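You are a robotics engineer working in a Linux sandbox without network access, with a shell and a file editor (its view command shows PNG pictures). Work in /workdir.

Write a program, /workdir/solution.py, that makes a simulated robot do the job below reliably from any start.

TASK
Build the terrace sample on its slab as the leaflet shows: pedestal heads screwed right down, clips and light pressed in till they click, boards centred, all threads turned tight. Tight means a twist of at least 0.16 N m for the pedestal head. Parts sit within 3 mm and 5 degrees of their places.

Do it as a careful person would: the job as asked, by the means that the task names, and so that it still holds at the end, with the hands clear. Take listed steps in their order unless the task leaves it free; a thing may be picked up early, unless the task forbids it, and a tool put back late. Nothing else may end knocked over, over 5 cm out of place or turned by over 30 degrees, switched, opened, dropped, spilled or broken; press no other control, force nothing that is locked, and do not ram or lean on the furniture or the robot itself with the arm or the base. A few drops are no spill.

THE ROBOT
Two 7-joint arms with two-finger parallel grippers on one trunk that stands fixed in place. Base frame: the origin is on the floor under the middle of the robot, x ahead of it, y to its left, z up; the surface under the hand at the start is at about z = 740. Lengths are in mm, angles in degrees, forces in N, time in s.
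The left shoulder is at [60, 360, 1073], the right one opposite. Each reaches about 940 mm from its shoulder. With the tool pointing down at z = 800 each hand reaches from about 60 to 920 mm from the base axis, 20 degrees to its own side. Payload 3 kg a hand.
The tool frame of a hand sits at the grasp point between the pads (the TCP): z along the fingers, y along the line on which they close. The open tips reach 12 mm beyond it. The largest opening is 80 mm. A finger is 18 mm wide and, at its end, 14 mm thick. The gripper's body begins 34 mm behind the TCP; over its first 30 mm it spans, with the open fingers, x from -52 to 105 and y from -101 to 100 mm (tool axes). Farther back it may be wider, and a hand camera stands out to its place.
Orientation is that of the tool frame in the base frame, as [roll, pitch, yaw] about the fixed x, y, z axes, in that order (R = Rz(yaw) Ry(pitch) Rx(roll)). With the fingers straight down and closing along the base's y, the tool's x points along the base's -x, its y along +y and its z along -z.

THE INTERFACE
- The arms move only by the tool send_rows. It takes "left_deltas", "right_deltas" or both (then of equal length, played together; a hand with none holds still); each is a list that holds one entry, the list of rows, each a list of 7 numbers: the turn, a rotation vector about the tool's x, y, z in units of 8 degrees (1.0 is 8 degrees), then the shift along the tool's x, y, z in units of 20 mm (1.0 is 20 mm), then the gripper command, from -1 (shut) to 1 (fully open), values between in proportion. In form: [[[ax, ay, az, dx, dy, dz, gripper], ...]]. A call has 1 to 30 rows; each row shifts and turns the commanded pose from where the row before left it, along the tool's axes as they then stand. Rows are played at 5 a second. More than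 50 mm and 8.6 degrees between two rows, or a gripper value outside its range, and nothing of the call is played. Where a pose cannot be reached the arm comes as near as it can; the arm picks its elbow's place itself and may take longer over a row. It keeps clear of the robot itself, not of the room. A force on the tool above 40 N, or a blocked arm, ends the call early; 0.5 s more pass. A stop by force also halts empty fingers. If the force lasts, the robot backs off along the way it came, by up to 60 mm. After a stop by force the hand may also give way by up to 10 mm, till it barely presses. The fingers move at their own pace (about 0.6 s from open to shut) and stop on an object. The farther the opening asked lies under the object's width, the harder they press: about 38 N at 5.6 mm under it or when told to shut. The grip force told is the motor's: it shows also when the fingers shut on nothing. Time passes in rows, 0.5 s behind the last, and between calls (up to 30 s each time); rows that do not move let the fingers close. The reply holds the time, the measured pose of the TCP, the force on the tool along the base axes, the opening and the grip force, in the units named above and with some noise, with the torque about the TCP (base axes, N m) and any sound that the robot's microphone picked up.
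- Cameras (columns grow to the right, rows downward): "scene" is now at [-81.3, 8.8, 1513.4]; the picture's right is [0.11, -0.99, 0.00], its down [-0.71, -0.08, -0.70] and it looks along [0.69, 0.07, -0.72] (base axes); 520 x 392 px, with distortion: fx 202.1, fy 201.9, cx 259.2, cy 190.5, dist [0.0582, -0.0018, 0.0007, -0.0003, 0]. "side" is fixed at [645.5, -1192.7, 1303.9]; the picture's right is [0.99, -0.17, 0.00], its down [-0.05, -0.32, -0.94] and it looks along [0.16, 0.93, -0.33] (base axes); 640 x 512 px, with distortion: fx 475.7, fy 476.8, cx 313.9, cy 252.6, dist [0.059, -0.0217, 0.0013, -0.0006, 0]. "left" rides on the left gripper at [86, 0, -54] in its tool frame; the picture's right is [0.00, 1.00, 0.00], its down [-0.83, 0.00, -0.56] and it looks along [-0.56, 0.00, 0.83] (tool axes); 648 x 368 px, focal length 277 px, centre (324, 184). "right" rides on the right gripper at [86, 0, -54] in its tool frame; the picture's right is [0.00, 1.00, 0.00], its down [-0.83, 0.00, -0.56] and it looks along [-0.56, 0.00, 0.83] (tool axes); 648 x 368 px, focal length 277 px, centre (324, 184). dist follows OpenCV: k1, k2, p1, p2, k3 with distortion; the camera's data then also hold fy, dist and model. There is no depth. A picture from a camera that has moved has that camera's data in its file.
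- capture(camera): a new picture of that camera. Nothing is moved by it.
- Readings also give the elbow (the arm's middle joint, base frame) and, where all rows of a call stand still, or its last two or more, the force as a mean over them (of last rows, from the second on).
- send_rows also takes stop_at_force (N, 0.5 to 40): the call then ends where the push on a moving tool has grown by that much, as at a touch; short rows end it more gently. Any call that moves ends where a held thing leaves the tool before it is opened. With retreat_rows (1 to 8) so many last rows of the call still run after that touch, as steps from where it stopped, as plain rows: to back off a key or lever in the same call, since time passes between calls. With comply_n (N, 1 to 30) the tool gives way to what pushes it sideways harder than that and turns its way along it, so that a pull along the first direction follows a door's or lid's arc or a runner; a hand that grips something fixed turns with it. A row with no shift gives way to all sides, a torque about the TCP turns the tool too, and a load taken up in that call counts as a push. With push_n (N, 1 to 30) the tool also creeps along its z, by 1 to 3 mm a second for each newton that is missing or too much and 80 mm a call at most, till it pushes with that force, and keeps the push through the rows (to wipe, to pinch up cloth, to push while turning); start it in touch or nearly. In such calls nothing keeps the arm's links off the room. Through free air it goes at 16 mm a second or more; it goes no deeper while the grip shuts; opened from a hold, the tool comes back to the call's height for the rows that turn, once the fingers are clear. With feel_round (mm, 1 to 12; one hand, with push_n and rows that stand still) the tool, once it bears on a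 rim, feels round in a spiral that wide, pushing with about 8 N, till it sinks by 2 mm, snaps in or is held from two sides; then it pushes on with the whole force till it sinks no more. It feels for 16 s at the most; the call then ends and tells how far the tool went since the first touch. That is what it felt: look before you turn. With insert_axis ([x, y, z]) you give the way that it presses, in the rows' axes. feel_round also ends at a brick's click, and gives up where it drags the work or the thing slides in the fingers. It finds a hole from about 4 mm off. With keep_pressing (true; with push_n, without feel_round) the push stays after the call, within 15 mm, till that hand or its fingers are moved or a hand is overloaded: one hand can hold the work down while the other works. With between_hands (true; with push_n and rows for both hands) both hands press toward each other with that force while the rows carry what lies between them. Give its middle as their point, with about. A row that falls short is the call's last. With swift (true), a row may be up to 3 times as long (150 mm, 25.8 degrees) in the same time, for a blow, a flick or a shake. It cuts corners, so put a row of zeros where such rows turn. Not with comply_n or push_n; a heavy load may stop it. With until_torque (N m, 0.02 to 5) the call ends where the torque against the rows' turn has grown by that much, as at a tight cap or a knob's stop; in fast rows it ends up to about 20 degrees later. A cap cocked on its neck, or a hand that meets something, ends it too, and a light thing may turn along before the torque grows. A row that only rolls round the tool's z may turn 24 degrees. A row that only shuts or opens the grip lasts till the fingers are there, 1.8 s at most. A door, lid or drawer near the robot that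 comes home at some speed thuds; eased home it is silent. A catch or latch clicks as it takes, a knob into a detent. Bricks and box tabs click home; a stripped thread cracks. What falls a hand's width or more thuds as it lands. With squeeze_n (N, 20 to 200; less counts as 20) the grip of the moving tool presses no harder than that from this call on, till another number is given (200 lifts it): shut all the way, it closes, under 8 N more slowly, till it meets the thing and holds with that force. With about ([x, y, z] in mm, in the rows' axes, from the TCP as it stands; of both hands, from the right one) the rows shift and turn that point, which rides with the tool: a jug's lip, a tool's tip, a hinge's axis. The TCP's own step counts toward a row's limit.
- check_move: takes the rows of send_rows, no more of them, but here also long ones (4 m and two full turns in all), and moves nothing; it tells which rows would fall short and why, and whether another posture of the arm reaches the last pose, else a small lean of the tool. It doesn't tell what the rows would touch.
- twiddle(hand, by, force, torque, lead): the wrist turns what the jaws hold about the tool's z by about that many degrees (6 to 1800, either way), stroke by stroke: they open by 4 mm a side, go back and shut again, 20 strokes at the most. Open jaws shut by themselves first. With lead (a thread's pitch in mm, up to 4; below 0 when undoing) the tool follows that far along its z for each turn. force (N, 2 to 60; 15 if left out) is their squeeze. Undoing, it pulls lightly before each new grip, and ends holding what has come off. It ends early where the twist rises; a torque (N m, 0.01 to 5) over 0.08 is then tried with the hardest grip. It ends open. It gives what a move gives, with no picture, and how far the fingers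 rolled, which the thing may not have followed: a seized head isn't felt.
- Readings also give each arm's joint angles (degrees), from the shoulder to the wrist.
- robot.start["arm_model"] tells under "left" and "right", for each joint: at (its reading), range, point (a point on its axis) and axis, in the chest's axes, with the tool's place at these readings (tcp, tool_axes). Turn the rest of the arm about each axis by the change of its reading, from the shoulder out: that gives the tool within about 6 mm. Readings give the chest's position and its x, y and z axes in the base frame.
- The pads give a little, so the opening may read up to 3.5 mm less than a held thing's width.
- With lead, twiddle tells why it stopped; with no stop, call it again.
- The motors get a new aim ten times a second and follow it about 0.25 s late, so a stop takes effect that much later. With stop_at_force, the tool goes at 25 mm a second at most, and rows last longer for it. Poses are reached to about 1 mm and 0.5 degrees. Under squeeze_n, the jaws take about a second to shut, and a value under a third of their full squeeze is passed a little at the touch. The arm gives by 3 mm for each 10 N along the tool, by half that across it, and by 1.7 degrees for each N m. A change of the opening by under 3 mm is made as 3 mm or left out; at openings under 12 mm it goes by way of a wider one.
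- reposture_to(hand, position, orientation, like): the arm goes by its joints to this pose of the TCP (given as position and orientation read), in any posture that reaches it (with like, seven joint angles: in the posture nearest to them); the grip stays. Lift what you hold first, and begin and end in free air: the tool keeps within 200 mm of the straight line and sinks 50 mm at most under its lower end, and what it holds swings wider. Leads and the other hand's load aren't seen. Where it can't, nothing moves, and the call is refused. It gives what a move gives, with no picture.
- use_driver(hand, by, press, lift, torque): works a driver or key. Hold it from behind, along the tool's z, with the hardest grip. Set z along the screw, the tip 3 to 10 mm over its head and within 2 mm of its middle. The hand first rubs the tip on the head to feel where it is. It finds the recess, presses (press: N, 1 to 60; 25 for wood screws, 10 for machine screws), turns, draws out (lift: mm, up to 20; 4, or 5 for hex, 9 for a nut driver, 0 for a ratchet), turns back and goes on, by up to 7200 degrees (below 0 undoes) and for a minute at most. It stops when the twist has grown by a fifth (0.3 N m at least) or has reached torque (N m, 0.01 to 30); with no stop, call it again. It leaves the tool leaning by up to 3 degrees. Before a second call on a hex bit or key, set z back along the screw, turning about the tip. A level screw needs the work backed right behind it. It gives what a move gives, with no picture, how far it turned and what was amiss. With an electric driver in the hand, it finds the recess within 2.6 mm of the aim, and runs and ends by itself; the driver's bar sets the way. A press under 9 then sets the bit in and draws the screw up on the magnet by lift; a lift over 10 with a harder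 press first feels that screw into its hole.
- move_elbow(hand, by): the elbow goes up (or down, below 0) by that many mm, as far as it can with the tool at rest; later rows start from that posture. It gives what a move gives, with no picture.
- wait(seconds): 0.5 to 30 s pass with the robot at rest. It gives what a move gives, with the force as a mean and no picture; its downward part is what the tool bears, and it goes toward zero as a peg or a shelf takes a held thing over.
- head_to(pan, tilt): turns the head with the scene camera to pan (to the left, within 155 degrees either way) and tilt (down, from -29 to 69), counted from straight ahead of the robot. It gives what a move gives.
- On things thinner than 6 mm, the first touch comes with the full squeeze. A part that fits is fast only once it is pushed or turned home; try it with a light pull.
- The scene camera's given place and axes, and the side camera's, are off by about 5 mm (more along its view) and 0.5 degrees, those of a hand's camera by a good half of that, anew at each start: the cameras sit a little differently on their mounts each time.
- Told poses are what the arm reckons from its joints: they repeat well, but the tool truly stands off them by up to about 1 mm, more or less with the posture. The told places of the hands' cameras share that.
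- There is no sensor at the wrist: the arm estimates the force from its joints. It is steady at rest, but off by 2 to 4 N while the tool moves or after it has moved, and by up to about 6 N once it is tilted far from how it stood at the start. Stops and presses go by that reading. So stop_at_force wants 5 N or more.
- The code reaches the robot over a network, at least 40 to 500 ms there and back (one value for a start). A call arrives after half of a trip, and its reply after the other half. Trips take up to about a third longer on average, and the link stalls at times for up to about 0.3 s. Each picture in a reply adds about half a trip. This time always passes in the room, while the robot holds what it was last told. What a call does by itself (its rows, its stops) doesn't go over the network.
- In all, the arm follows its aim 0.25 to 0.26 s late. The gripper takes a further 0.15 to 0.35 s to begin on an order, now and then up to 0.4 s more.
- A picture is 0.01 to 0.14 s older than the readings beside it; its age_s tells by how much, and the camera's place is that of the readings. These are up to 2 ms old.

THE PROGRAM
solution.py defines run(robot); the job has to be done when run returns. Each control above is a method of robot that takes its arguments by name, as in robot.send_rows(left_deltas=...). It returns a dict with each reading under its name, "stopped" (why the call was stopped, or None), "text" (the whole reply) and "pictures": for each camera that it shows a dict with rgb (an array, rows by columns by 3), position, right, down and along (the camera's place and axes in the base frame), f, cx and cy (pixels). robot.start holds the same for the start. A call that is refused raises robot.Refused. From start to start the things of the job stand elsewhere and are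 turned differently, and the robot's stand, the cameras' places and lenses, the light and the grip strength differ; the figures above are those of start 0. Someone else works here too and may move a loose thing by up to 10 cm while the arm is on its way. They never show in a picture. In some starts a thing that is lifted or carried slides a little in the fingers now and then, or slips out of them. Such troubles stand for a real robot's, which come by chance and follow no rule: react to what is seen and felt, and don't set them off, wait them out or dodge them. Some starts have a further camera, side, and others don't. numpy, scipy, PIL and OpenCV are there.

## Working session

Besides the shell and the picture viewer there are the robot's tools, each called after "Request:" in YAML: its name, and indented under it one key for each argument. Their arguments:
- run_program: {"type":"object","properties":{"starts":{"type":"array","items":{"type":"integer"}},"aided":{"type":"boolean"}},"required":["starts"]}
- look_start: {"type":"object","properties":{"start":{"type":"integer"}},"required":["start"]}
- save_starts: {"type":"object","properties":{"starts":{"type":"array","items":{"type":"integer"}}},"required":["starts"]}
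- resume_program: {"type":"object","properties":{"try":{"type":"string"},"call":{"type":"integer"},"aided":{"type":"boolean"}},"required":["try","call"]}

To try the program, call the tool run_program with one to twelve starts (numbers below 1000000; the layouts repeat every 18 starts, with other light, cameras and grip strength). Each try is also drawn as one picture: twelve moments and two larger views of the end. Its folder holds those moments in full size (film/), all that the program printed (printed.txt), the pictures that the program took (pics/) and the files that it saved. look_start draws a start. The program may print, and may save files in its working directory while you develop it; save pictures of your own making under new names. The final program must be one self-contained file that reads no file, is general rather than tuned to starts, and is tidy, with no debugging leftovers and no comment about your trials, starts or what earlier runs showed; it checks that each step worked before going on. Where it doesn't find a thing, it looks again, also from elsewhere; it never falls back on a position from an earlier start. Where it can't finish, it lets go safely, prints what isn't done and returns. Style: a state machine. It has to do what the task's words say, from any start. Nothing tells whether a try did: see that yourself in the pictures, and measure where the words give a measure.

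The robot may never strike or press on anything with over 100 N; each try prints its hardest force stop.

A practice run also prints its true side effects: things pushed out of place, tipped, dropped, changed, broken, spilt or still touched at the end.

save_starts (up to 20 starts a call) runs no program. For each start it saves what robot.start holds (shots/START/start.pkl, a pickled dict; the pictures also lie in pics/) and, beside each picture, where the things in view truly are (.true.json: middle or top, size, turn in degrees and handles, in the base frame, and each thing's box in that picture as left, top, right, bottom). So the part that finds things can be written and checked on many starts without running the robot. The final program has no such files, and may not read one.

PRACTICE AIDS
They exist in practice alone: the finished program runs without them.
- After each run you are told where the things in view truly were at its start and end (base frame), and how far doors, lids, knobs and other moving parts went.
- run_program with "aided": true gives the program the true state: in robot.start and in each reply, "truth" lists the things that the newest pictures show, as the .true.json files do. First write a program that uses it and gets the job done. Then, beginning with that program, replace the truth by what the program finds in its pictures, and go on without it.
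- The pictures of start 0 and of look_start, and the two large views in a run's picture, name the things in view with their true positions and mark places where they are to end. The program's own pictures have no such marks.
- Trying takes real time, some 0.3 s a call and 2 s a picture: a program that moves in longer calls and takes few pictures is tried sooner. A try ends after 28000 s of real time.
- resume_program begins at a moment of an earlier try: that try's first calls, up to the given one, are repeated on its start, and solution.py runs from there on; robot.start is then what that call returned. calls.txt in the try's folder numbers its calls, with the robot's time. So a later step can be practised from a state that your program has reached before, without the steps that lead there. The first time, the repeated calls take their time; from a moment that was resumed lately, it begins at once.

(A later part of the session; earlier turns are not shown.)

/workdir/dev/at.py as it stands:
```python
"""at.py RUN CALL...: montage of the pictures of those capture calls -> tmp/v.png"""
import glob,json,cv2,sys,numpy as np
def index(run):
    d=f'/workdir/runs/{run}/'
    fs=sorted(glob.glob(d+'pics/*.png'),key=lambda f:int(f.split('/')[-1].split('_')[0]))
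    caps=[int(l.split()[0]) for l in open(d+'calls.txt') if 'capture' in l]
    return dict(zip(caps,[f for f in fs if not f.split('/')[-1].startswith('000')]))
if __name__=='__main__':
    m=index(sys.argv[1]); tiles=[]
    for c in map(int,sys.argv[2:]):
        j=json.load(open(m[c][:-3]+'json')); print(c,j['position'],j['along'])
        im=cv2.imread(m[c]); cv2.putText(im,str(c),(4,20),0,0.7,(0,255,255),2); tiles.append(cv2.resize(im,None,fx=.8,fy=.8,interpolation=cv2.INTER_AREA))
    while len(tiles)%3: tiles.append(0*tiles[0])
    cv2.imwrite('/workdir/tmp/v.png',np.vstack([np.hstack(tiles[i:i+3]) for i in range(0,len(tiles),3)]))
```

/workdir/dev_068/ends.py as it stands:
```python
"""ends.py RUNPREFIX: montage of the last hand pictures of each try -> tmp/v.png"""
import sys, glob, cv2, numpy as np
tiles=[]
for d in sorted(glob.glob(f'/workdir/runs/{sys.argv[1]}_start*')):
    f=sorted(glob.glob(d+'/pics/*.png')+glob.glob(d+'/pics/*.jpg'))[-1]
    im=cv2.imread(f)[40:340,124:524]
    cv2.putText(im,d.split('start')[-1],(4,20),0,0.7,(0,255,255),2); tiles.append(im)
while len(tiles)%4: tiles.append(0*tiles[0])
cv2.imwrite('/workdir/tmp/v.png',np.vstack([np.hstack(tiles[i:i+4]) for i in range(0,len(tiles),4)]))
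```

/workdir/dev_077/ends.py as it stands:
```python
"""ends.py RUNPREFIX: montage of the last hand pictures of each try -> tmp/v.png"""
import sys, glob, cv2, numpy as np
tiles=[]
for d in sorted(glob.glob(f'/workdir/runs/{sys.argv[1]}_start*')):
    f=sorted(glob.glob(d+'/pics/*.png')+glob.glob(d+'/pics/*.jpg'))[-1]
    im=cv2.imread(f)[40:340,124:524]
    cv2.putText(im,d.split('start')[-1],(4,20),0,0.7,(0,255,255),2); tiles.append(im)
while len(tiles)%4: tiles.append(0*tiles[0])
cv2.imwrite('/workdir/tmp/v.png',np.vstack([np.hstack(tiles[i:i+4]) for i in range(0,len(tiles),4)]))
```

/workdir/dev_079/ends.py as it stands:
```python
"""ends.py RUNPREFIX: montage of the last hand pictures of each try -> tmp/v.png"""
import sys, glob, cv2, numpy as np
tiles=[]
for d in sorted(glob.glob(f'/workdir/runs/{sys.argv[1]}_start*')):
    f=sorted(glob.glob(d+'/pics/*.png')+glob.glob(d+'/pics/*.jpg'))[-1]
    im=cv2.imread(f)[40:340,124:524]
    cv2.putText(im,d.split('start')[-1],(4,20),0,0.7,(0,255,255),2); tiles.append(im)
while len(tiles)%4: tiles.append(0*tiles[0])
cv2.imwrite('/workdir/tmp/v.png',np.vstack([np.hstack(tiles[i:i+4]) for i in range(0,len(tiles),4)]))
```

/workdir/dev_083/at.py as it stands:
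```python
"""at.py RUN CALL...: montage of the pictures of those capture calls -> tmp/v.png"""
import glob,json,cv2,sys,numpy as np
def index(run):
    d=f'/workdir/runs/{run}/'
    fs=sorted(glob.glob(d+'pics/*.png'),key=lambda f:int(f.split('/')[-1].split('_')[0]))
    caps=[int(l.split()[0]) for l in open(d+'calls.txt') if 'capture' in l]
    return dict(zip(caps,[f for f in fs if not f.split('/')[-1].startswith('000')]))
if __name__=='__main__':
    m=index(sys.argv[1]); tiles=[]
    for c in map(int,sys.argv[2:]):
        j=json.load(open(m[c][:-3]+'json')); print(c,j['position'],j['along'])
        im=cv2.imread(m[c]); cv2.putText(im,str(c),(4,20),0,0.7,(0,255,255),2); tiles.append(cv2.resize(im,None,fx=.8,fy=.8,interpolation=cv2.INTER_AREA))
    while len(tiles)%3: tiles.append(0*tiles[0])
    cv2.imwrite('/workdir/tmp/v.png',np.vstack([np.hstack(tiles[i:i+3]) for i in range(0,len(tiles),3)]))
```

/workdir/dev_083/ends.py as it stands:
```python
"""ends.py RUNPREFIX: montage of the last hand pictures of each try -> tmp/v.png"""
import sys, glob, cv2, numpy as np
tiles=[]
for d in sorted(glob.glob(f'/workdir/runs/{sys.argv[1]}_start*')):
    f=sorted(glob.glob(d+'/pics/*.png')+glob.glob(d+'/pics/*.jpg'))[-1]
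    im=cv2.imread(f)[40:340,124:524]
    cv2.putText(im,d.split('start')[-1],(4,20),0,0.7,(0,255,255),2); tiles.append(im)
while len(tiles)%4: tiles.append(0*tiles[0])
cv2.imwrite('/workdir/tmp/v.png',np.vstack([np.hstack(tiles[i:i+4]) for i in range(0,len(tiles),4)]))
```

Request:
run_program:
  starts: [330,331,332,333,334,335,336,337,338,339,347,358]

```text
start 330: the program ran to its end; ended at 1081 s after 632 calls; force stops 0; side effects: none; picture: runs/083_start330/film.png
truly, at the start (base frame, mm): pedestal slab middle [754.0, 62.0, 766.0], turned -92.0 degrees; joist pad middle [711.0, -299.0, 744.0], turned -80.0 degrees; joist pad middle [590.0, -365.0, 744.0], turned -87.0 degrees; joist pad middle [802.0, -291.0, 744.0], turned -95.0 degrees; joist pad middle [798.0, -388.0, 744.0], turned -120.0 degrees; aluminium joist middle [851.0, 410.0, 752.0], turned -1.0 degrees; aluminium joist middle [891.0, -260.0, 752.0], turned -18.0 degrees; reeded teak board middle [572.0, 361.0, 750.0], turned -91.0 degrees; drilled teak board middle [761.0, 358.0, 750.0], turned -93.0 degrees; reeded teak board middle [663.0, 391.0, 750.0], turned -96.0 degrees; pedestal head middle [696.0, -130.0, 766.0], turned -101.0 degrees; pedestal head middle [689.0, -224.0, 766.0], turned -86.0 degrees; pedestal head middle [795.0, -122.0, 766.0], turned -86.0 degrees; pedestal head middle [793.0, -215.0, 766.0], turned -94.0 degrees; board clip middle [568.0, -135.0, 754.0], turned -95.0 degrees; board clip middle [564.0, -183.0, 754.0], turned -95.0 degrees
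truly, at the end (base frame, mm): pedestal slab middle [732.0, 59.0, 766.0], turned -93.0 degrees; joist pad middle [648.0, 144.0, 807.0], turned -53.0 degrees; joist pad middle [640.0, -15.0, 807.0], turned -60.0 degrees; joist pad middle [824.0, 134.0, 807.0], turned -53.0 degrees; joist pad middle [815.0, -25.0, 807.0], turned -94.0 degrees; aluminium joist middle [736.0, 138.0, 823.0], turned 87.0 degrees; aluminium joist middle [727.0, -20.0, 823.0], turned -93.0 degrees; reeded teak board middle [797.0, 55.0, 846.0], turned -93.0 degrees; drilled teak board middle [731.0, 59.0, 846.0], turned -93.0 degrees; reeded teak board middle [666.0, 62.0, 846.0], turned -93.0 degrees; pedestal head middle [824.0, 134.0, 804.0], turned -62.0 degrees; pedestal head middle [649.0, 144.0, 804.0], turned -41.0 degrees; pedestal head middle [640.0, -16.0, 804.0], turned -77.0 degrees; pedestal head middle [816.0, -25.0, 804.0], turned -66.0 degrees; board clip middle [802.0, 135.0, 837.0], turned -67.0 degrees; board clip middle [661.0, -16.0, 837.0], turned -83.0 degrees

start 331: the program ran to its end; ended at 1226 s after 676 calls; force stops 0; side effects: none; picture: runs/083_start331/film.png
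truly, at the start (base frame, mm): pedestal slab middle [739.0, 75.0, 766.0], turned -96.0 degrees; joist pad middle [696.0, -297.0, 744.0], turned -94.0 degrees; joist pad middle [715.0, -360.0, 744.0], turned -83.0 degrees; joist pad middle [778.0, -292.0, 744.0], turned -88.0 degrees; joist pad middle [840.0, -386.0, 744.0], turned -87.0 degrees; aluminium joist middle [861.0, 417.0, 752.0], turned -13.0 degrees; aluminium joist middle [864.0, -240.0, 752.0], turned 0.0 degrees; reeded teak board middle [572.0, 380.0, 750.0], turned -88.0 degrees; drilled teak board middle [756.0, 368.0, 750.0], turned -89.0 degrees; reeded teak board middle [671.0, 393.0, 750.0], turned -89.0 degrees; pedestal head middle [701.0, -142.0, 766.0], turned -97.0 degrees; pedestal head middle [714.0, -225.0, 766.0], turned -85.0 degrees; pedestal head middle [780.0, -121.0, 766.0], turned -83.0 degrees; pedestal head middle [795.0, -220.0, 766.0], turned -95.0 degrees; board clip middle [589.0, -151.0, 754.0], turned -93.0 degrees; board clip middle [586.0, -199.0, 754.0], turned -93.0 degrees
truly, at the end (base frame, mm): pedestal slab middle [724.0, 71.0, 766.0], turned -97.0 degrees; joist pad middle [801.0, -18.0, 807.0], turned -40.0 degrees; joist pad middle [645.0, 160.0, 807.0], turned -30.0 degrees; joist pad middle [820.0, 140.0, 807.0], turned -49.0 degrees; joist pad middle [627.0, 3.0, 807.0], turned -63.0 degrees; aluminium joist middle [732.0, 150.0, 823.0], turned 83.0 degrees; aluminium joist middle [714.0, -7.0, 823.0], turned -97.0 degrees; reeded teak board middle [788.0, 63.0, 846.0], turned -97.0 degrees; drilled teak board middle [722.0, 72.0, 846.0], turned -97.0 degrees; reeded teak board middle [657.0, 79.0, 846.0], turned -97.0 degrees; pedestal head middle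 [820.0, 141.0, 804.0], turned -70.0 degrees; pedestal head middle [645.0, 161.0, 804.0], turned -33.0 degrees; pedestal head middle [627.0, 2.0, 804.0], turned -64.0 degrees; pedestal head middle [802.0, -18.0, 804.0], turned -68.0 degrees; board clip middle [666.0, 158.0, 837.0], turned -55.0 degrees; marker light middle [723.0, 72.0, 858.0], turned -70.0 degrees

start 332: the program ran to its end; ended at 1060 s after 628 calls; force stops 0; side effects: none; picture: runs/083_start332/film.png
truly, at the start (base frame, mm): pedestal slab middle [726.0, 75.0, 766.0], turned -94.0 degrees; joist pad middle [708.0, -270.0, 744.0], turned -76.0 degrees; joist pad middle [677.0, -352.0, 744.0], turned -105.0 degrees; joist pad middle [770.0, -277.0, 744.0], turned -87.0 degrees; joist pad middle [826.0, -401.0, 744.0], turned -58.0 degrees; aluminium joist middle [860.0, 387.0, 752.0], turned 4.0 degrees; aluminium joist middle [891.0, -251.0, 752.0], turned -25.0 degrees; reeded teak board middle [583.0, 381.0, 750.0], turned -83.0 degrees; drilled teak board middle [761.0, 362.0, 750.0], turned -88.0 degrees; reeded teak board middle [680.0, 365.0, 750.0], turned -90.0 degrees; pedestal head middle [713.0, -126.0, 766.0], turned -91.0 degrees; pedestal head middle [712.0, -195.0, 766.0], turned -93.0 degrees; pedestal head middle [789.0, -124.0, 766.0], turned -89.0 degrees; pedestal head middle [785.0, -203.0, 766.0], turned -86.0 degrees; board clip middle [564.0, -124.0, 754.0], turned -85.0 degrees; board clip middle [568.0, -171.0, 754.0], turned -85.0 degrees
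truly, at the end (base frame, mm): pedestal slab middle [707.0, 74.0, 766.0], turned -95.0 degrees; joist pad middle [801.0, 146.0, 807.0], turned -36.0 degrees; joist pad middle [612.0, 2.0, 807.0], turned -65.0 degrees; joist pad middle [626.0, 160.0, 807.0], turned -46.0 degrees; joist pad middle [788.0, -14.0, 807.0], turned -33.0 degrees; aluminium joist middle [713.0, 153.0, 823.0], turned 85.0 degrees; aluminium joist middle [700.0, -5.0, 823.0], turned -95.0 degrees; reeded teak board middle [772.0, 67.0, 846.0], turned -95.0 degrees; drilled teak board middle [706.0, 74.0, 846.0], turned -95.0 degrees; reeded teak board middle [641.0, 79.0, 846.0], turned -95.0 degrees; pedestal head middle [802.0, 146.0, 804.0], turned -48.0 degrees; pedestal head middle [626.0, 161.0, 804.0], turned -39.0 degrees; pedestal head middle [613.0, 2.0, 804.0], turned -67.0 degrees; pedestal head middle [788.0, -14.0, 804.0], turned -57.0 degrees; board clip middle [647.0, 158.0, 837.0], turned -74.0 degrees; board clip middle [765.0, -11.0, 837.0], turned -75.0 degrees

start 333: the program ran to its end; ended at 998 s after 620 calls; force stops 0; side effects: none; picture: runs/083_start333/film.png
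truly, at the start (base frame, mm): pedestal slab middle [716.0, 63.0, 766.0], turned -98.0 degrees; joist pad middle [698.0, -282.0, 744.0], turned -91.0 degrees; joist pad middle [643.0, -376.0, 744.0], turned -78.0 degrees; joist pad middle [768.0, -291.0, 744.0], turned -100.0 degrees; joist pad middle [725.0, -383.0, 744.0], turned -104.0 degrees; aluminium joist middle [842.0, 392.0, 752.0], turned 2.0 degrees; aluminium joist middle [876.0, -260.0, 752.0], turned 10.0 degrees; reeded teak board middle [568.0, 373.0, 750.0], turned -92.0 degrees; drilled teak board middle [765.0, 364.0, 750.0], turned -90.0 degrees; reeded teak board middle [660.0, 359.0, 750.0], turned -95.0 degrees; pedestal head middle [715.0, -143.0, 766.0], turned -90.0 degrees; pedestal head middle [693.0, -217.0, 766.0], turned -95.0 degrees; pedestal head middle [794.0, -132.0, 766.0], turned -87.0 degrees; pedestal head middle [769.0, -219.0, 766.0], turned -85.0 degrees; board clip middle [566.0, -148.0, 754.0], turned -86.0 degrees; board clip middle [569.0, -196.0, 754.0], turned -86.0 degrees
truly, at the end (base frame, mm): pedestal slab middle [696.0, 63.0, 766.0], turned -98.0 degrees; joist pad middle [621.0, 154.0, 807.0], turned -54.0 degrees; joist pad middle [597.0, -4.0, 807.0], turned -42.0 degrees; joist pad middle [795.0, 129.0, 807.0], turned -65.0 degrees; joist pad middle [772.0, -29.0, 807.0], turned -67.0 degrees; aluminium joist middle [708.0, 143.0, 823.0], turned 82.0 degrees; aluminium joist middle [684.0, -16.0, 823.0], turned -98.0 degrees; reeded teak board middle [761.0, 55.0, 846.0], turned -98.0 degrees; drilled teak board middle [696.0, 63.0, 846.0], turned -98.0 degrees; reeded teak board middle [631.0, 73.0, 846.0], turned -98.0 degrees; pedestal head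 middle [795.0, 130.0, 804.0], turned 5.0 degrees; pedestal head middle [621.0, 155.0, 804.0], turned -44.0 degrees; pedestal head middle [598.0, -3.0, 804.0], turned -77.0 degrees; pedestal head middle [772.0, -29.0, 804.0], turned -52.0 degrees; board clip middle [708.0, 143.0, 837.0], turned -64.0 degrees; board clip middle [684.0, -16.0, 837.0], turned -79.0 degrees
SIGHT: the head isn't where it was

start 334: the program ran to its end; ended at 1044 s after 636 calls; force stops 0; side effects: none; picture: runs/083_start334/film.png
truly, at the start (base frame, mm): pedestal slab middle [741.0, 61.0, 766.0], turned -90.0 degrees; joist pad middle [714.0, -294.0, 744.0], turned -119.0 degrees; joist pad middle [672.0, -397.0, 744.0], turned -99.0 degrees; joist pad middle [792.0, -296.0, 744.0], turned -94.0 degrees; joist pad middle [757.0, -364.0, 744.0], turned -92.0 degrees; aluminium joist middle [903.0, 398.0, 752.0], turned -22.0 degrees; aluminium joist middle [863.0, -245.0, 752.0], turned -3.0 degrees; reeded teak board middle [584.0, 403.0, 750.0], turned -88.0 degrees; drilled teak board middle [764.0, 342.0, 750.0], turned -88.0 degrees; reeded teak board middle [671.0, 341.0, 750.0], turned -93.0 degrees; pedestal head middle [700.0, -125.0, 766.0], turned -84.0 degrees; pedestal head middle [702.0, -206.0, 766.0], turned -101.0 degrees; pedestal head middle [795.0, -144.0, 766.0], turned -89.0 degrees; pedestal head middle [776.0, -221.0, 766.0], turned -88.0 degrees; board clip middle [588.0, -127.0, 754.0], turned -93.0 degrees; board clip middle [586.0, -175.0, 754.0], turned -93.0 degrees
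truly, at the end (base frame, mm): pedestal slab middle [720.0, 61.0, 766.0], turned -90.0 degrees; joist pad middle [632.0, 141.0, 807.0], turned -89.0 degrees; joist pad middle [807.0, -19.0, 807.0], turned -69.0 degrees; joist pad middle [808.0, 140.0, 807.0], turned -49.0 degrees; joist pad middle [631.0, -18.0, 807.0], turned -63.0 degrees; aluminium joist middle [720.0, 140.0, 823.0], turned -90.0 degrees; aluminium joist middle [719.0, -18.0, 823.0], turned -90.0 degrees; reeded teak board middle [653.0, 62.0, 846.0], turned -90.0 degrees; drilled teak board middle [719.0, 61.0, 846.0], turned -90.0 degrees; reeded teak board middle [785.0, 61.0, 846.0], turned -90.0 degrees; pedestal head middle [809.0, 141.0, 804.0], turned -69.0 degrees; pedestal head middle [633.0, 142.0, 804.0], turned -59.0 degrees; pedestal head middle [631.0, -18.0, 804.0], turned -70.0 degrees; pedestal head middle [807.0, -19.0, 804.0], turned -61.0 degrees; board clip middle [786.0, 140.0, 837.0], turned -62.0 degrees; board clip middle [720.0, 140.0, 837.0], turned -77.0 degrees

start 335: the program ran to its end; ended at 1073 s after 634 calls; force stops 0; side effects: none; picture: runs/083_start335/film.png
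truly, at the start (base frame, mm): pedestal slab middle [744.0, 54.0, 766.0], turned -93.0 degrees; joist pad middle [696.0, -276.0, 744.0], turned -91.0 degrees; joist pad middle [643.0, -363.0, 744.0], turned -100.0 degrees; joist pad middle [715.0, -336.0, 744.0], turned -93.0 degrees; joist pad middle [782.0, -392.0, 744.0], turned -102.0 degrees; aluminium joist middle [852.0, 416.0, 752.0], turned -9.0 degrees; aluminium joist middle [855.0, -253.0, 752.0], turned 4.0 degrees; reeded teak board middle [570.0, 384.0, 750.0], turned -90.0 degrees; drilled teak board middle [763.0, 349.0, 750.0], turned -90.0 degrees; reeded teak board middle [661.0, 358.0, 750.0], turned -96.0 degrees; pedestal head middle [690.0, -134.0, 766.0], turned -99.0 degrees; pedestal head middle [709.0, -211.0, 766.0], turned -87.0 degrees; pedestal head middle [780.0, -143.0, 766.0], turned -84.0 degrees; pedestal head middle [785.0, -213.0, 766.0], turned -90.0 degrees; board clip middle [574.0, -135.0, 754.0], turned -96.0 degrees; board clip middle [569.0, -182.0, 754.0], turned -96.0 degrees
truly, at the end (base frame, mm): pedestal slab middle [724.0, 52.0, 766.0], turned -94.0 degrees; joist pad middle [817.0, 125.0, 807.0], turned -79.0 degrees; joist pad middle [631.0, -22.0, 807.0], turned -44.0 degrees; joist pad middle [642.0, 137.0, 807.0], turned -51.0 degrees; joist pad middle [806.0, -34.0, 807.0], turned -75.0 degrees; aluminium joist middle [729.0, 131.0, 823.0], turned 86.0 degrees; aluminium joist middle [718.0, -27.0, 823.0], turned -94.0 degrees; reeded teak board middle [789.0, 48.0, 846.0], turned -94.0 degrees; drilled teak board middle [723.0, 52.0, 846.0], turned -94.0 degrees; reeded teak board middle [658.0, 56.0, 846.0], turned -94.0 degrees; pedestal head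 middle [818.0, 125.0, 804.0], turned -69.0 degrees; pedestal head middle [807.0, -34.0, 804.0], turned -57.0 degrees; pedestal head middle [642.0, 137.0, 804.0], turned -57.0 degrees; pedestal head middle [631.0, -22.0, 804.0], turned -45.0 degrees; board clip middle [795.0, 126.0, 837.0], turned -45.0 degrees; board clip middle [718.0, -27.0, 837.0], turned -84.0 degrees

start 336: the program ran to its end; ended at 1202 s after 686 calls; force stops 0; side effects: none; picture: runs/083_start336/film.png
truly, at the start (base frame, mm): pedestal slab middle [708.0, 80.0, 766.0], turned -90.0 degrees; joist pad middle [710.0, -301.0, 744.0], turned -92.0 degrees; joist pad middle [673.0, -395.0, 744.0], turned -59.0 degrees; joist pad middle [796.0, -290.0, 744.0], turned -81.0 degrees; joist pad middle [814.0, -389.0, 744.0], turned -103.0 degrees; aluminium joist middle [837.0, 334.0, 752.0], turned 1.0 degrees; aluminium joist middle [898.0, -222.0, 752.0], turned 10.0 degrees; reeded teak board middle [586.0, 417.0, 750.0], turned -95.0 degrees; drilled teak board middle [759.0, 401.0, 750.0], turned -87.0 degrees; reeded teak board middle [675.0, 379.0, 750.0], turned -90.0 degrees; pedestal head middle [710.0, -113.0, 766.0], turned -86.0 degrees; pedestal head middle [711.0, -186.0, 766.0], turned -92.0 degrees; pedestal head middle [783.0, -133.0, 766.0], turned -84.0 degrees; pedestal head middle [819.0, -222.0, 766.0], turned -90.0 degrees; board clip middle [594.0, -143.0, 754.0], turned -94.0 degrees; board clip middle [590.0, -191.0, 754.0], turned -94.0 degrees
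truly, at the end (base frame, mm): pedestal slab middle [687.0, 80.0, 766.0], turned -91.0 degrees; joist pad middle [598.0, 1.0, 807.0], turned -62.0 degrees; joist pad middle [774.0, 0.0, 807.0], turned -29.0 degrees; joist pad middle [599.0, 160.0, 807.0], turned -58.0 degrees; aluminium joist middle [687.0, 159.0, 823.0], turned 90.0 degrees; aluminium joist middle [685.0, 1.0, 823.0], turned -90.0 degrees; reeded teak board middle [620.0, 80.0, 846.0], turned -90.0 degrees; drilled teak board middle [686.0, 79.0, 846.0], turned -91.0 degrees; reeded teak board middle [752.0, 78.0, 846.0], turned -91.0 degrees; pedestal head middle [776.0, 159.0, 804.0], turned -58.0 degrees; pedestal head middle [774.0, -1.0, 804.0], turned -78.0 degrees; pedestal head middle [600.0, 161.0, 804.0], turned -56.0 degrees; pedestal head middle [598.0, 1.0, 804.0], turned -47.0 degrees; marker light middle [686.0, 79.0, 858.0], turned -66.0 degrees; clip holder middle [612.0, -225.0, 746.0], turned -94.0 degrees
GRASP: the right arm was stopped: stopped in row 4 (right hand): the held thing left the tool; the commanded pose is now the measured one
SIGHT: the fingers have no room at the joist
CARRY: the board left the fingers

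start 337: the program ran to its end; ended at 1047 s after 622 calls; force stops 0; side effects: none; picture: runs/083_start337/film.png
truly, at the start (base frame, mm): pedestal slab middle [734.0, 69.0, 766.0], turned -84.0 degrees; joist pad middle [712.0, -292.0, 744.0], turned -94.0 degrees; joist pad middle [656.0, -386.0, 744.0], turned -123.0 degrees; joist pad middle [775.0, -284.0, 744.0], turned -89.0 degrees; joist pad middle [777.0, -356.0, 744.0], turned -112.0 degrees; aluminium joist middle [878.0, 374.0, 752.0], turned 0.0 degrees; aluminium joist middle [876.0, -267.0, 752.0], turned 16.0 degrees; reeded teak board middle [596.0, 398.0, 750.0], turned -85.0 degrees; drilled teak board middle [804.0, 363.0, 750.0], turned -95.0 degrees; reeded teak board middle [710.0, 401.0, 750.0], turned -94.0 degrees; pedestal head middle [717.0, -144.0, 766.0], turned -91.0 degrees; pedestal head middle [693.0, -219.0, 766.0], turned -92.0 degrees; pedestal head middle [788.0, -140.0, 766.0], turned -89.0 degrees; pedestal head middle [785.0, -213.0, 766.0], turned -90.0 degrees; board clip middle [580.0, -142.0, 754.0], turned -91.0 degrees; board clip middle [579.0, -190.0, 754.0], turned -91.0 degrees
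truly, at the end (base frame, mm): pedestal slab middle [717.0, 70.0, 766.0], turned -86.0 degrees; joist pad middle [810.0, -3.0, 807.0], turned -75.0 degrees; joist pad middle [635.0, -15.0, 807.0], turned -90.0 degrees; joist pad middle [799.0, 156.0, 807.0], turned -85.0 degrees; joist pad middle [623.0, 144.0, 807.0], turned -69.0 degrees; aluminium joist middle [711.0, 149.0, 823.0], turned 94.0 degrees; aluminium joist middle [722.0, -9.0, 823.0], turned -86.0 degrees; reeded teak board middle [782.0, 75.0, 846.0], turned -86.0 degrees; drilled teak board middle [716.0, 71.0, 846.0], turned -86.0 degrees; reeded teak board middle [651.0, 66.0, 846.0], turned -86.0 degrees; pedestal head middle [800.0, 156.0, 804.0], turned -70.0 degrees; pedestal head middle [811.0, -3.0, 804.0], turned -49.0 degrees; pedestal head middle [635.0, -16.0, 804.0], turned -55.0 degrees; pedestal head middle [624.0, 144.0, 804.0], turned -53.0 degrees; board clip middle [777.0, 154.0, 837.0], turned -72.0 degrees; board clip middle [656.0, -13.0, 837.0], turned -87.0 degrees
CARRY: the right arm was stopped: stopped in row 4 (right hand): the held thing left the tool; the commanded pose is now the measured one
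GRASP: the jaws didn't close on the pad

start 338: the program ran to its end; ended at 1731 s after 822 calls; force stops 1, the hardest at 40 N; side effects: none; picture: runs/083_start338/film.png
truly, at the start (base frame, mm): pedestal slab middle [742.0, 54.0, 766.0], turned -92.0 degrees; joist pad middle [696.0, -280.0, 744.0], turned -87.0 degrees; joist pad middle [645.0, -391.0, 744.0], turned -86.0 degrees; joist pad middle [784.0, -299.0, 744.0], turned -87.0 degrees; joist pad middle [815.0, -406.0, 744.0], turned -98.0 degrees; aluminium joist middle [837.0, 334.0, 752.0], turned -1.0 degrees; aluminium joist middle [887.0, -251.0, 752.0], turned -11.0 degrees; reeded teak board middle [578.0, 396.0, 750.0], turned -90.0 degrees; drilled teak board middle [765.0, 371.0, 750.0], turned -92.0 degrees; reeded teak board middle [653.0, 341.0, 750.0], turned -90.0 degrees; pedestal head middle [706.0, -138.0, 766.0], turned -76.0 degrees; pedestal head middle [693.0, -213.0, 766.0], turned -94.0 degrees; pedestal head middle [790.0, -131.0, 766.0], turned -99.0 degrees; pedestal head middle [776.0, -220.0, 766.0], turned -81.0 degrees; board clip middle [554.0, -138.0, 754.0], turned -80.0 degrees; board clip middle [562.0, -186.0, 754.0], turned -80.0 degrees
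truly, at the end (base frame, mm): pedestal slab middle [687.0, 55.0, 766.0], turned -92.0 degrees; joist pad middle [778.0, 131.0, 807.0], turned -44.0 degrees; joist pad middle [602.0, 138.0, 807.0], turned -47.0 degrees; joist pad middle [596.0, -22.0, 807.0], turned -59.0 degrees; joist pad middle [772.0, -29.0, 807.0], turned -69.0 degrees; aluminium joist middle [690.0, 135.0, 823.0], turned 88.0 degrees; aluminium joist middle [685.0, -26.0, 823.0], turned -92.0 degrees; reeded teak board middle [754.0, 52.0, 846.0], turned -92.0 degrees; drilled teak board middle [688.0, 55.0, 846.0], turned -92.0 degrees; reeded teak board middle [622.0, 57.0, 846.0], turned -92.0 degrees; pedestal head middle [778.0, 131.0, 804.0], turned -47.0 degrees; pedestal head middle [603.0, 138.0, 804.0], turned -54.0 degrees; pedestal head middle [597.0, -22.0, 804.0], turned -68.0 degrees; pedestal head middle [772.0, -28.0, 804.0], turned -50.0 degrees; board clip middle [756.0, 132.0, 837.0], turned -53.0 degrees; board clip middle [619.0, -23.0, 837.0], turned -68.0 degrees
GRASP: the board has been moved
SIGHT: the board isn't where it was
CARRY: the light left the fingers
DRAG: the right arm was stopped: stopped in row 7 (right hand): the force on the tool passed its limit at 40 N (the readings are from after the stop); the commanded pose is now the measured one
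DRAG: the light had to be shifted
SIGHT: the light doesn't lie as it did
SIGHT: the light doesn't lie as it did
SIGHT: the light doesn't lie as it did
SIGHT: the light doesn't lie as it did
SIGHT: the light doesn't lie as it did
SIGHT: the light doesn't lie as it did
SIGHT: the light doesn't lie as it did
SIGHT: the light doesn't lie as it did
SIGHT: the light doesn't lie as it did
Not done: light

start 339: the program ran to its end; ended at 1007 s after 605 calls; force stops 0; side effects: none; picture: runs/083_start339/film.png
truly, at the start (base frame, mm): pedestal slab middle [748.0, 60.0, 766.0], turned -87.0 degrees; joist pad middle [697.0, -296.0, 744.0], turned -113.0 degrees; joist pad middle [680.0, -396.0, 744.0], turned -116.0 degrees; joist pad middle [796.0, -280.0, 744.0], turned -91.0 degrees; joist pad middle [782.0, -349.0, 744.0], turned -54.0 degrees; aluminium joist middle [865.0, 399.0, 752.0], turned 8.0 degrees; aluminium joist middle [884.0, -267.0, 752.0], turned 12.0 degrees; reeded teak board middle [583.0, 390.0, 750.0], turned -87.0 degrees; drilled teak board middle [772.0, 367.0, 750.0], turned -95.0 degrees; reeded teak board middle [676.0, 385.0, 750.0], turned -85.0 degrees; pedestal head middle [710.0, -131.0, 766.0], turned -79.0 degrees; pedestal head middle [705.0, -223.0, 766.0], turned -98.0 degrees; pedestal head middle [786.0, -125.0, 766.0], turned -90.0 degrees; pedestal head middle [791.0, -214.0, 766.0], turned -93.0 degrees; board clip middle [564.0, -120.0, 754.0], turned -89.0 degrees; board clip middle [565.0, -168.0, 754.0], turned -89.0 degrees
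truly, at the end (base frame, mm): pedestal slab middle [731.0, 62.0, 766.0], turned -88.0 degrees; joist pad middle [640.0, 139.0, 807.0], turned -81.0 degrees; joist pad middle [816.0, 145.0, 807.0], turned -90.0 degrees; joist pad middle [821.0, -15.0, 807.0], turned -74.0 degrees; joist pad middle [645.0, -20.0, 807.0], turned -22.0 degrees; aluminium joist middle [728.0, 141.0, 823.0], turned 92.0 degrees; aluminium joist middle [733.0, -17.0, 823.0], turned -88.0 degrees; reeded teak board middle [664.0, 61.0, 846.0], turned -88.0 degrees; drilled teak board middle [730.0, 63.0, 846.0], turned -88.0 degrees; reeded teak board middle [796.0, 65.0, 846.0], turned -88.0 degrees; pedestal head middle [816.0, 145.0, 804.0], turned -79.0 degrees; pedestal head middle [640.0, 139.0, 804.0], turned -56.0 degrees; pedestal head middle [646.0, -21.0, 804.0], turned -72.0 degrees; pedestal head middle [821.0, -15.0, 804.0], turned -63.0 degrees; board clip middle [662.0, 139.0, 837.0], turned -71.0 degrees; board clip middle [799.0, -15.0, 837.0], turned -86.0 degrees

start 347: the program ran to its end; ended at 1153 s after 685 calls; force stops 0; side effects: none; picture: runs/083_start347/film.png
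truly, at the start (base frame, mm): pedestal slab middle [738.0, 57.0, 766.0], turned -89.0 degrees; joist pad middle [689.0, -286.0, 744.0], turned -85.0 degrees; joist pad middle [593.0, -388.0, 744.0], turned -77.0 degrees; joist pad middle [754.0, -299.0, 744.0], turned -84.0 degrees; joist pad middle [685.0, -358.0, 744.0], turned -105.0 degrees; aluminium joist middle [941.0, 368.0, 752.0], turned -36.0 degrees; aluminium joist middle [855.0, -242.0, 752.0], turned 1.0 degrees; reeded teak board middle [566.0, 365.0, 750.0], turned -90.0 degrees; drilled teak board middle [784.0, 333.0, 750.0], turned -84.0 degrees; reeded teak board middle [643.0, 390.0, 750.0], turned -88.0 degrees; pedestal head middle [710.0, -123.0, 766.0], turned -92.0 degrees; pedestal head middle [694.0, -217.0, 766.0], turned -85.0 degrees; pedestal head middle [788.0, -133.0, 766.0], turned -88.0 degrees; pedestal head middle [781.0, -219.0, 766.0], turned -94.0 degrees; board clip middle [576.0, -122.0, 754.0], turned -88.0 degrees; board clip middle [577.0, -170.0, 754.0], turned -88.0 degrees
truly, at the end (base frame, mm): pedestal slab middle [718.0, 56.0, 766.0], turned -91.0 degrees; joist pad middle [807.0, 134.0, 807.0], turned -41.0 degrees; joist pad middle [804.0, -25.0, 807.0], turned -48.0 degrees; joist pad middle [632.0, 138.0, 807.0], turned -55.0 degrees; joist pad middle [627.0, -21.0, 807.0], turned -61.0 degrees; aluminium joist middle [719.0, 135.0, 823.0], turned -91.0 degrees; aluminium joist middle [715.0, -23.0, 823.0], turned -91.0 degrees; reeded teak board middle [783.0, 54.0, 846.0], turned -91.0 degrees; drilled teak board middle [717.0, 56.0, 846.0], turned -92.0 degrees; reeded teak board middle [651.0, 58.0, 846.0], turned -92.0 degrees; pedestal head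 middle [808.0, 134.0, 804.0], turned -68.0 degrees; pedestal head middle [632.0, 138.0, 804.0], turned -40.0 degrees; pedestal head middle [628.0, -21.0, 804.0], turned -64.0 degrees; pedestal head middle [804.0, -26.0, 804.0], turned -68.0 degrees; board clip middle [653.0, 137.0, 837.0], turned -71.0 degrees; board clip middle [719.0, 135.0, 837.0], turned -74.0 degrees
CARRY: the joist left the fingers

start 358: the program ran to its end; ended at 1291 s after 638 calls; force stops 0; side effects: none; picture: runs/083_start358/film.png
truly, at the start (base frame, mm): pedestal slab middle [739.0, 55.0, 766.0], turned -88.0 degrees; joist pad middle [702.0, -295.0, 744.0], turned -92.0 degrees; joist pad middle [695.0, -390.0, 744.0], turned -111.0 degrees; joist pad middle [762.0, -289.0, 744.0], turned -77.0 degrees; joist pad middle [781.0, -399.0, 744.0], turned -77.0 degrees; aluminium joist middle [864.0, 410.0, 752.0], turned 5.0 degrees; aluminium joist middle [849.0, -255.0, 752.0], turned -1.0 degrees; reeded teak board middle [589.0, 402.0, 750.0], turned -98.0 degrees; drilled teak board middle [758.0, 333.0, 750.0], turned -92.0 degrees; reeded teak board middle [680.0, 365.0, 750.0], turned -90.0 degrees; pedestal head middle [702.0, -130.0, 766.0], turned -90.0 degrees; pedestal head middle [702.0, -213.0, 766.0], turned -90.0 degrees; pedestal head middle [772.0, -137.0, 766.0], turned -88.0 degrees; pedestal head middle [782.0, -215.0, 766.0], turned -91.0 degrees; board clip middle [585.0, -151.0, 754.0], turned -99.0 degrees; board clip middle [578.0, -198.0, 754.0], turned -99.0 degrees
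truly, at the end (base frame, mm): pedestal slab middle [720.0, 52.0, 766.0], turned -90.0 degrees; joist pad middle [632.0, 133.0, 807.0], turned -62.0 degrees; joist pad middle [807.0, -28.0, 807.0], turned -82.0 degrees; joist pad middle [631.0, -26.0, 807.0], turned -63.0 degrees; joist pad middle [808.0, 132.0, 807.0], turned -47.0 degrees; aluminium joist middle [720.0, 132.0, 823.0], turned 90.0 degrees; aluminium joist middle [719.0, -27.0, 823.0], turned -90.0 degrees; reeded teak board middle [785.0, 52.0, 846.0], turned -90.0 degrees; drilled teak board middle [719.0, 52.0, 846.0], turned -90.0 degrees; reeded teak board middle [654.0, 53.0, 846.0], turned -90.0 degrees; pedestal head middle [809.0, 132.0, 804.0], turned -76.0 degrees; pedestal head middle [808.0, -28.0, 804.0], turned -57.0 degrees; pedestal head middle [633.0, 133.0, 804.0], turned -54.0 degrees; pedestal head middle [632.0, -27.0, 804.0], turned -95.0 degrees; board clip middle [786.0, 131.0, 837.0], turned -84.0 degrees; board clip middle [720.0, 132.0, 837.0], turned -85.0 degrees
GRASP: the board has been moved
SIGHT: the board isn't where it was
```

```bash
cd /workdir && python3 dev/ends.py 083 && cp tmp/v.png tmp/ends083.png && awk '$1>760 && $4!="send_rows"{printf "%s:%s ",$1,substr($4,1,1)}' runs/083_start338/calls.txt && python3 dev/at.py 083_start338 $(awk '$4=="capture"{print $1}' runs/083_start338/calls.txt | tail -6)
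```

```text
761:w 764:c 766:c 768:c 771:c 774:c 777:c 780:c 781:w 784:c 786:c 788:c 791:c 794:c 797:c 800:c 801:w 804:c 806:c 808:c 811:c 814:c 817:c 820:c 806 [721.3, -215.7, 1002.3] [0.535, 0.1766, -0.8262]
808 [897.8, -334.5, 1001.2] [-0.0371, 0.565, -0.8243]
811 [820.3, -61.5, 914.0] [0.3229, -0.4979, -0.8049]
814 [766.4, -200.3, 908.5] [0.5979, 0.1957, -0.7773]
817 [894.9, -273.9, 916.5] [-0.041, 0.5694, -0.821]
820 [759.9, -204.5, 835.4] [0.8053, 0.2738, -0.526]
```

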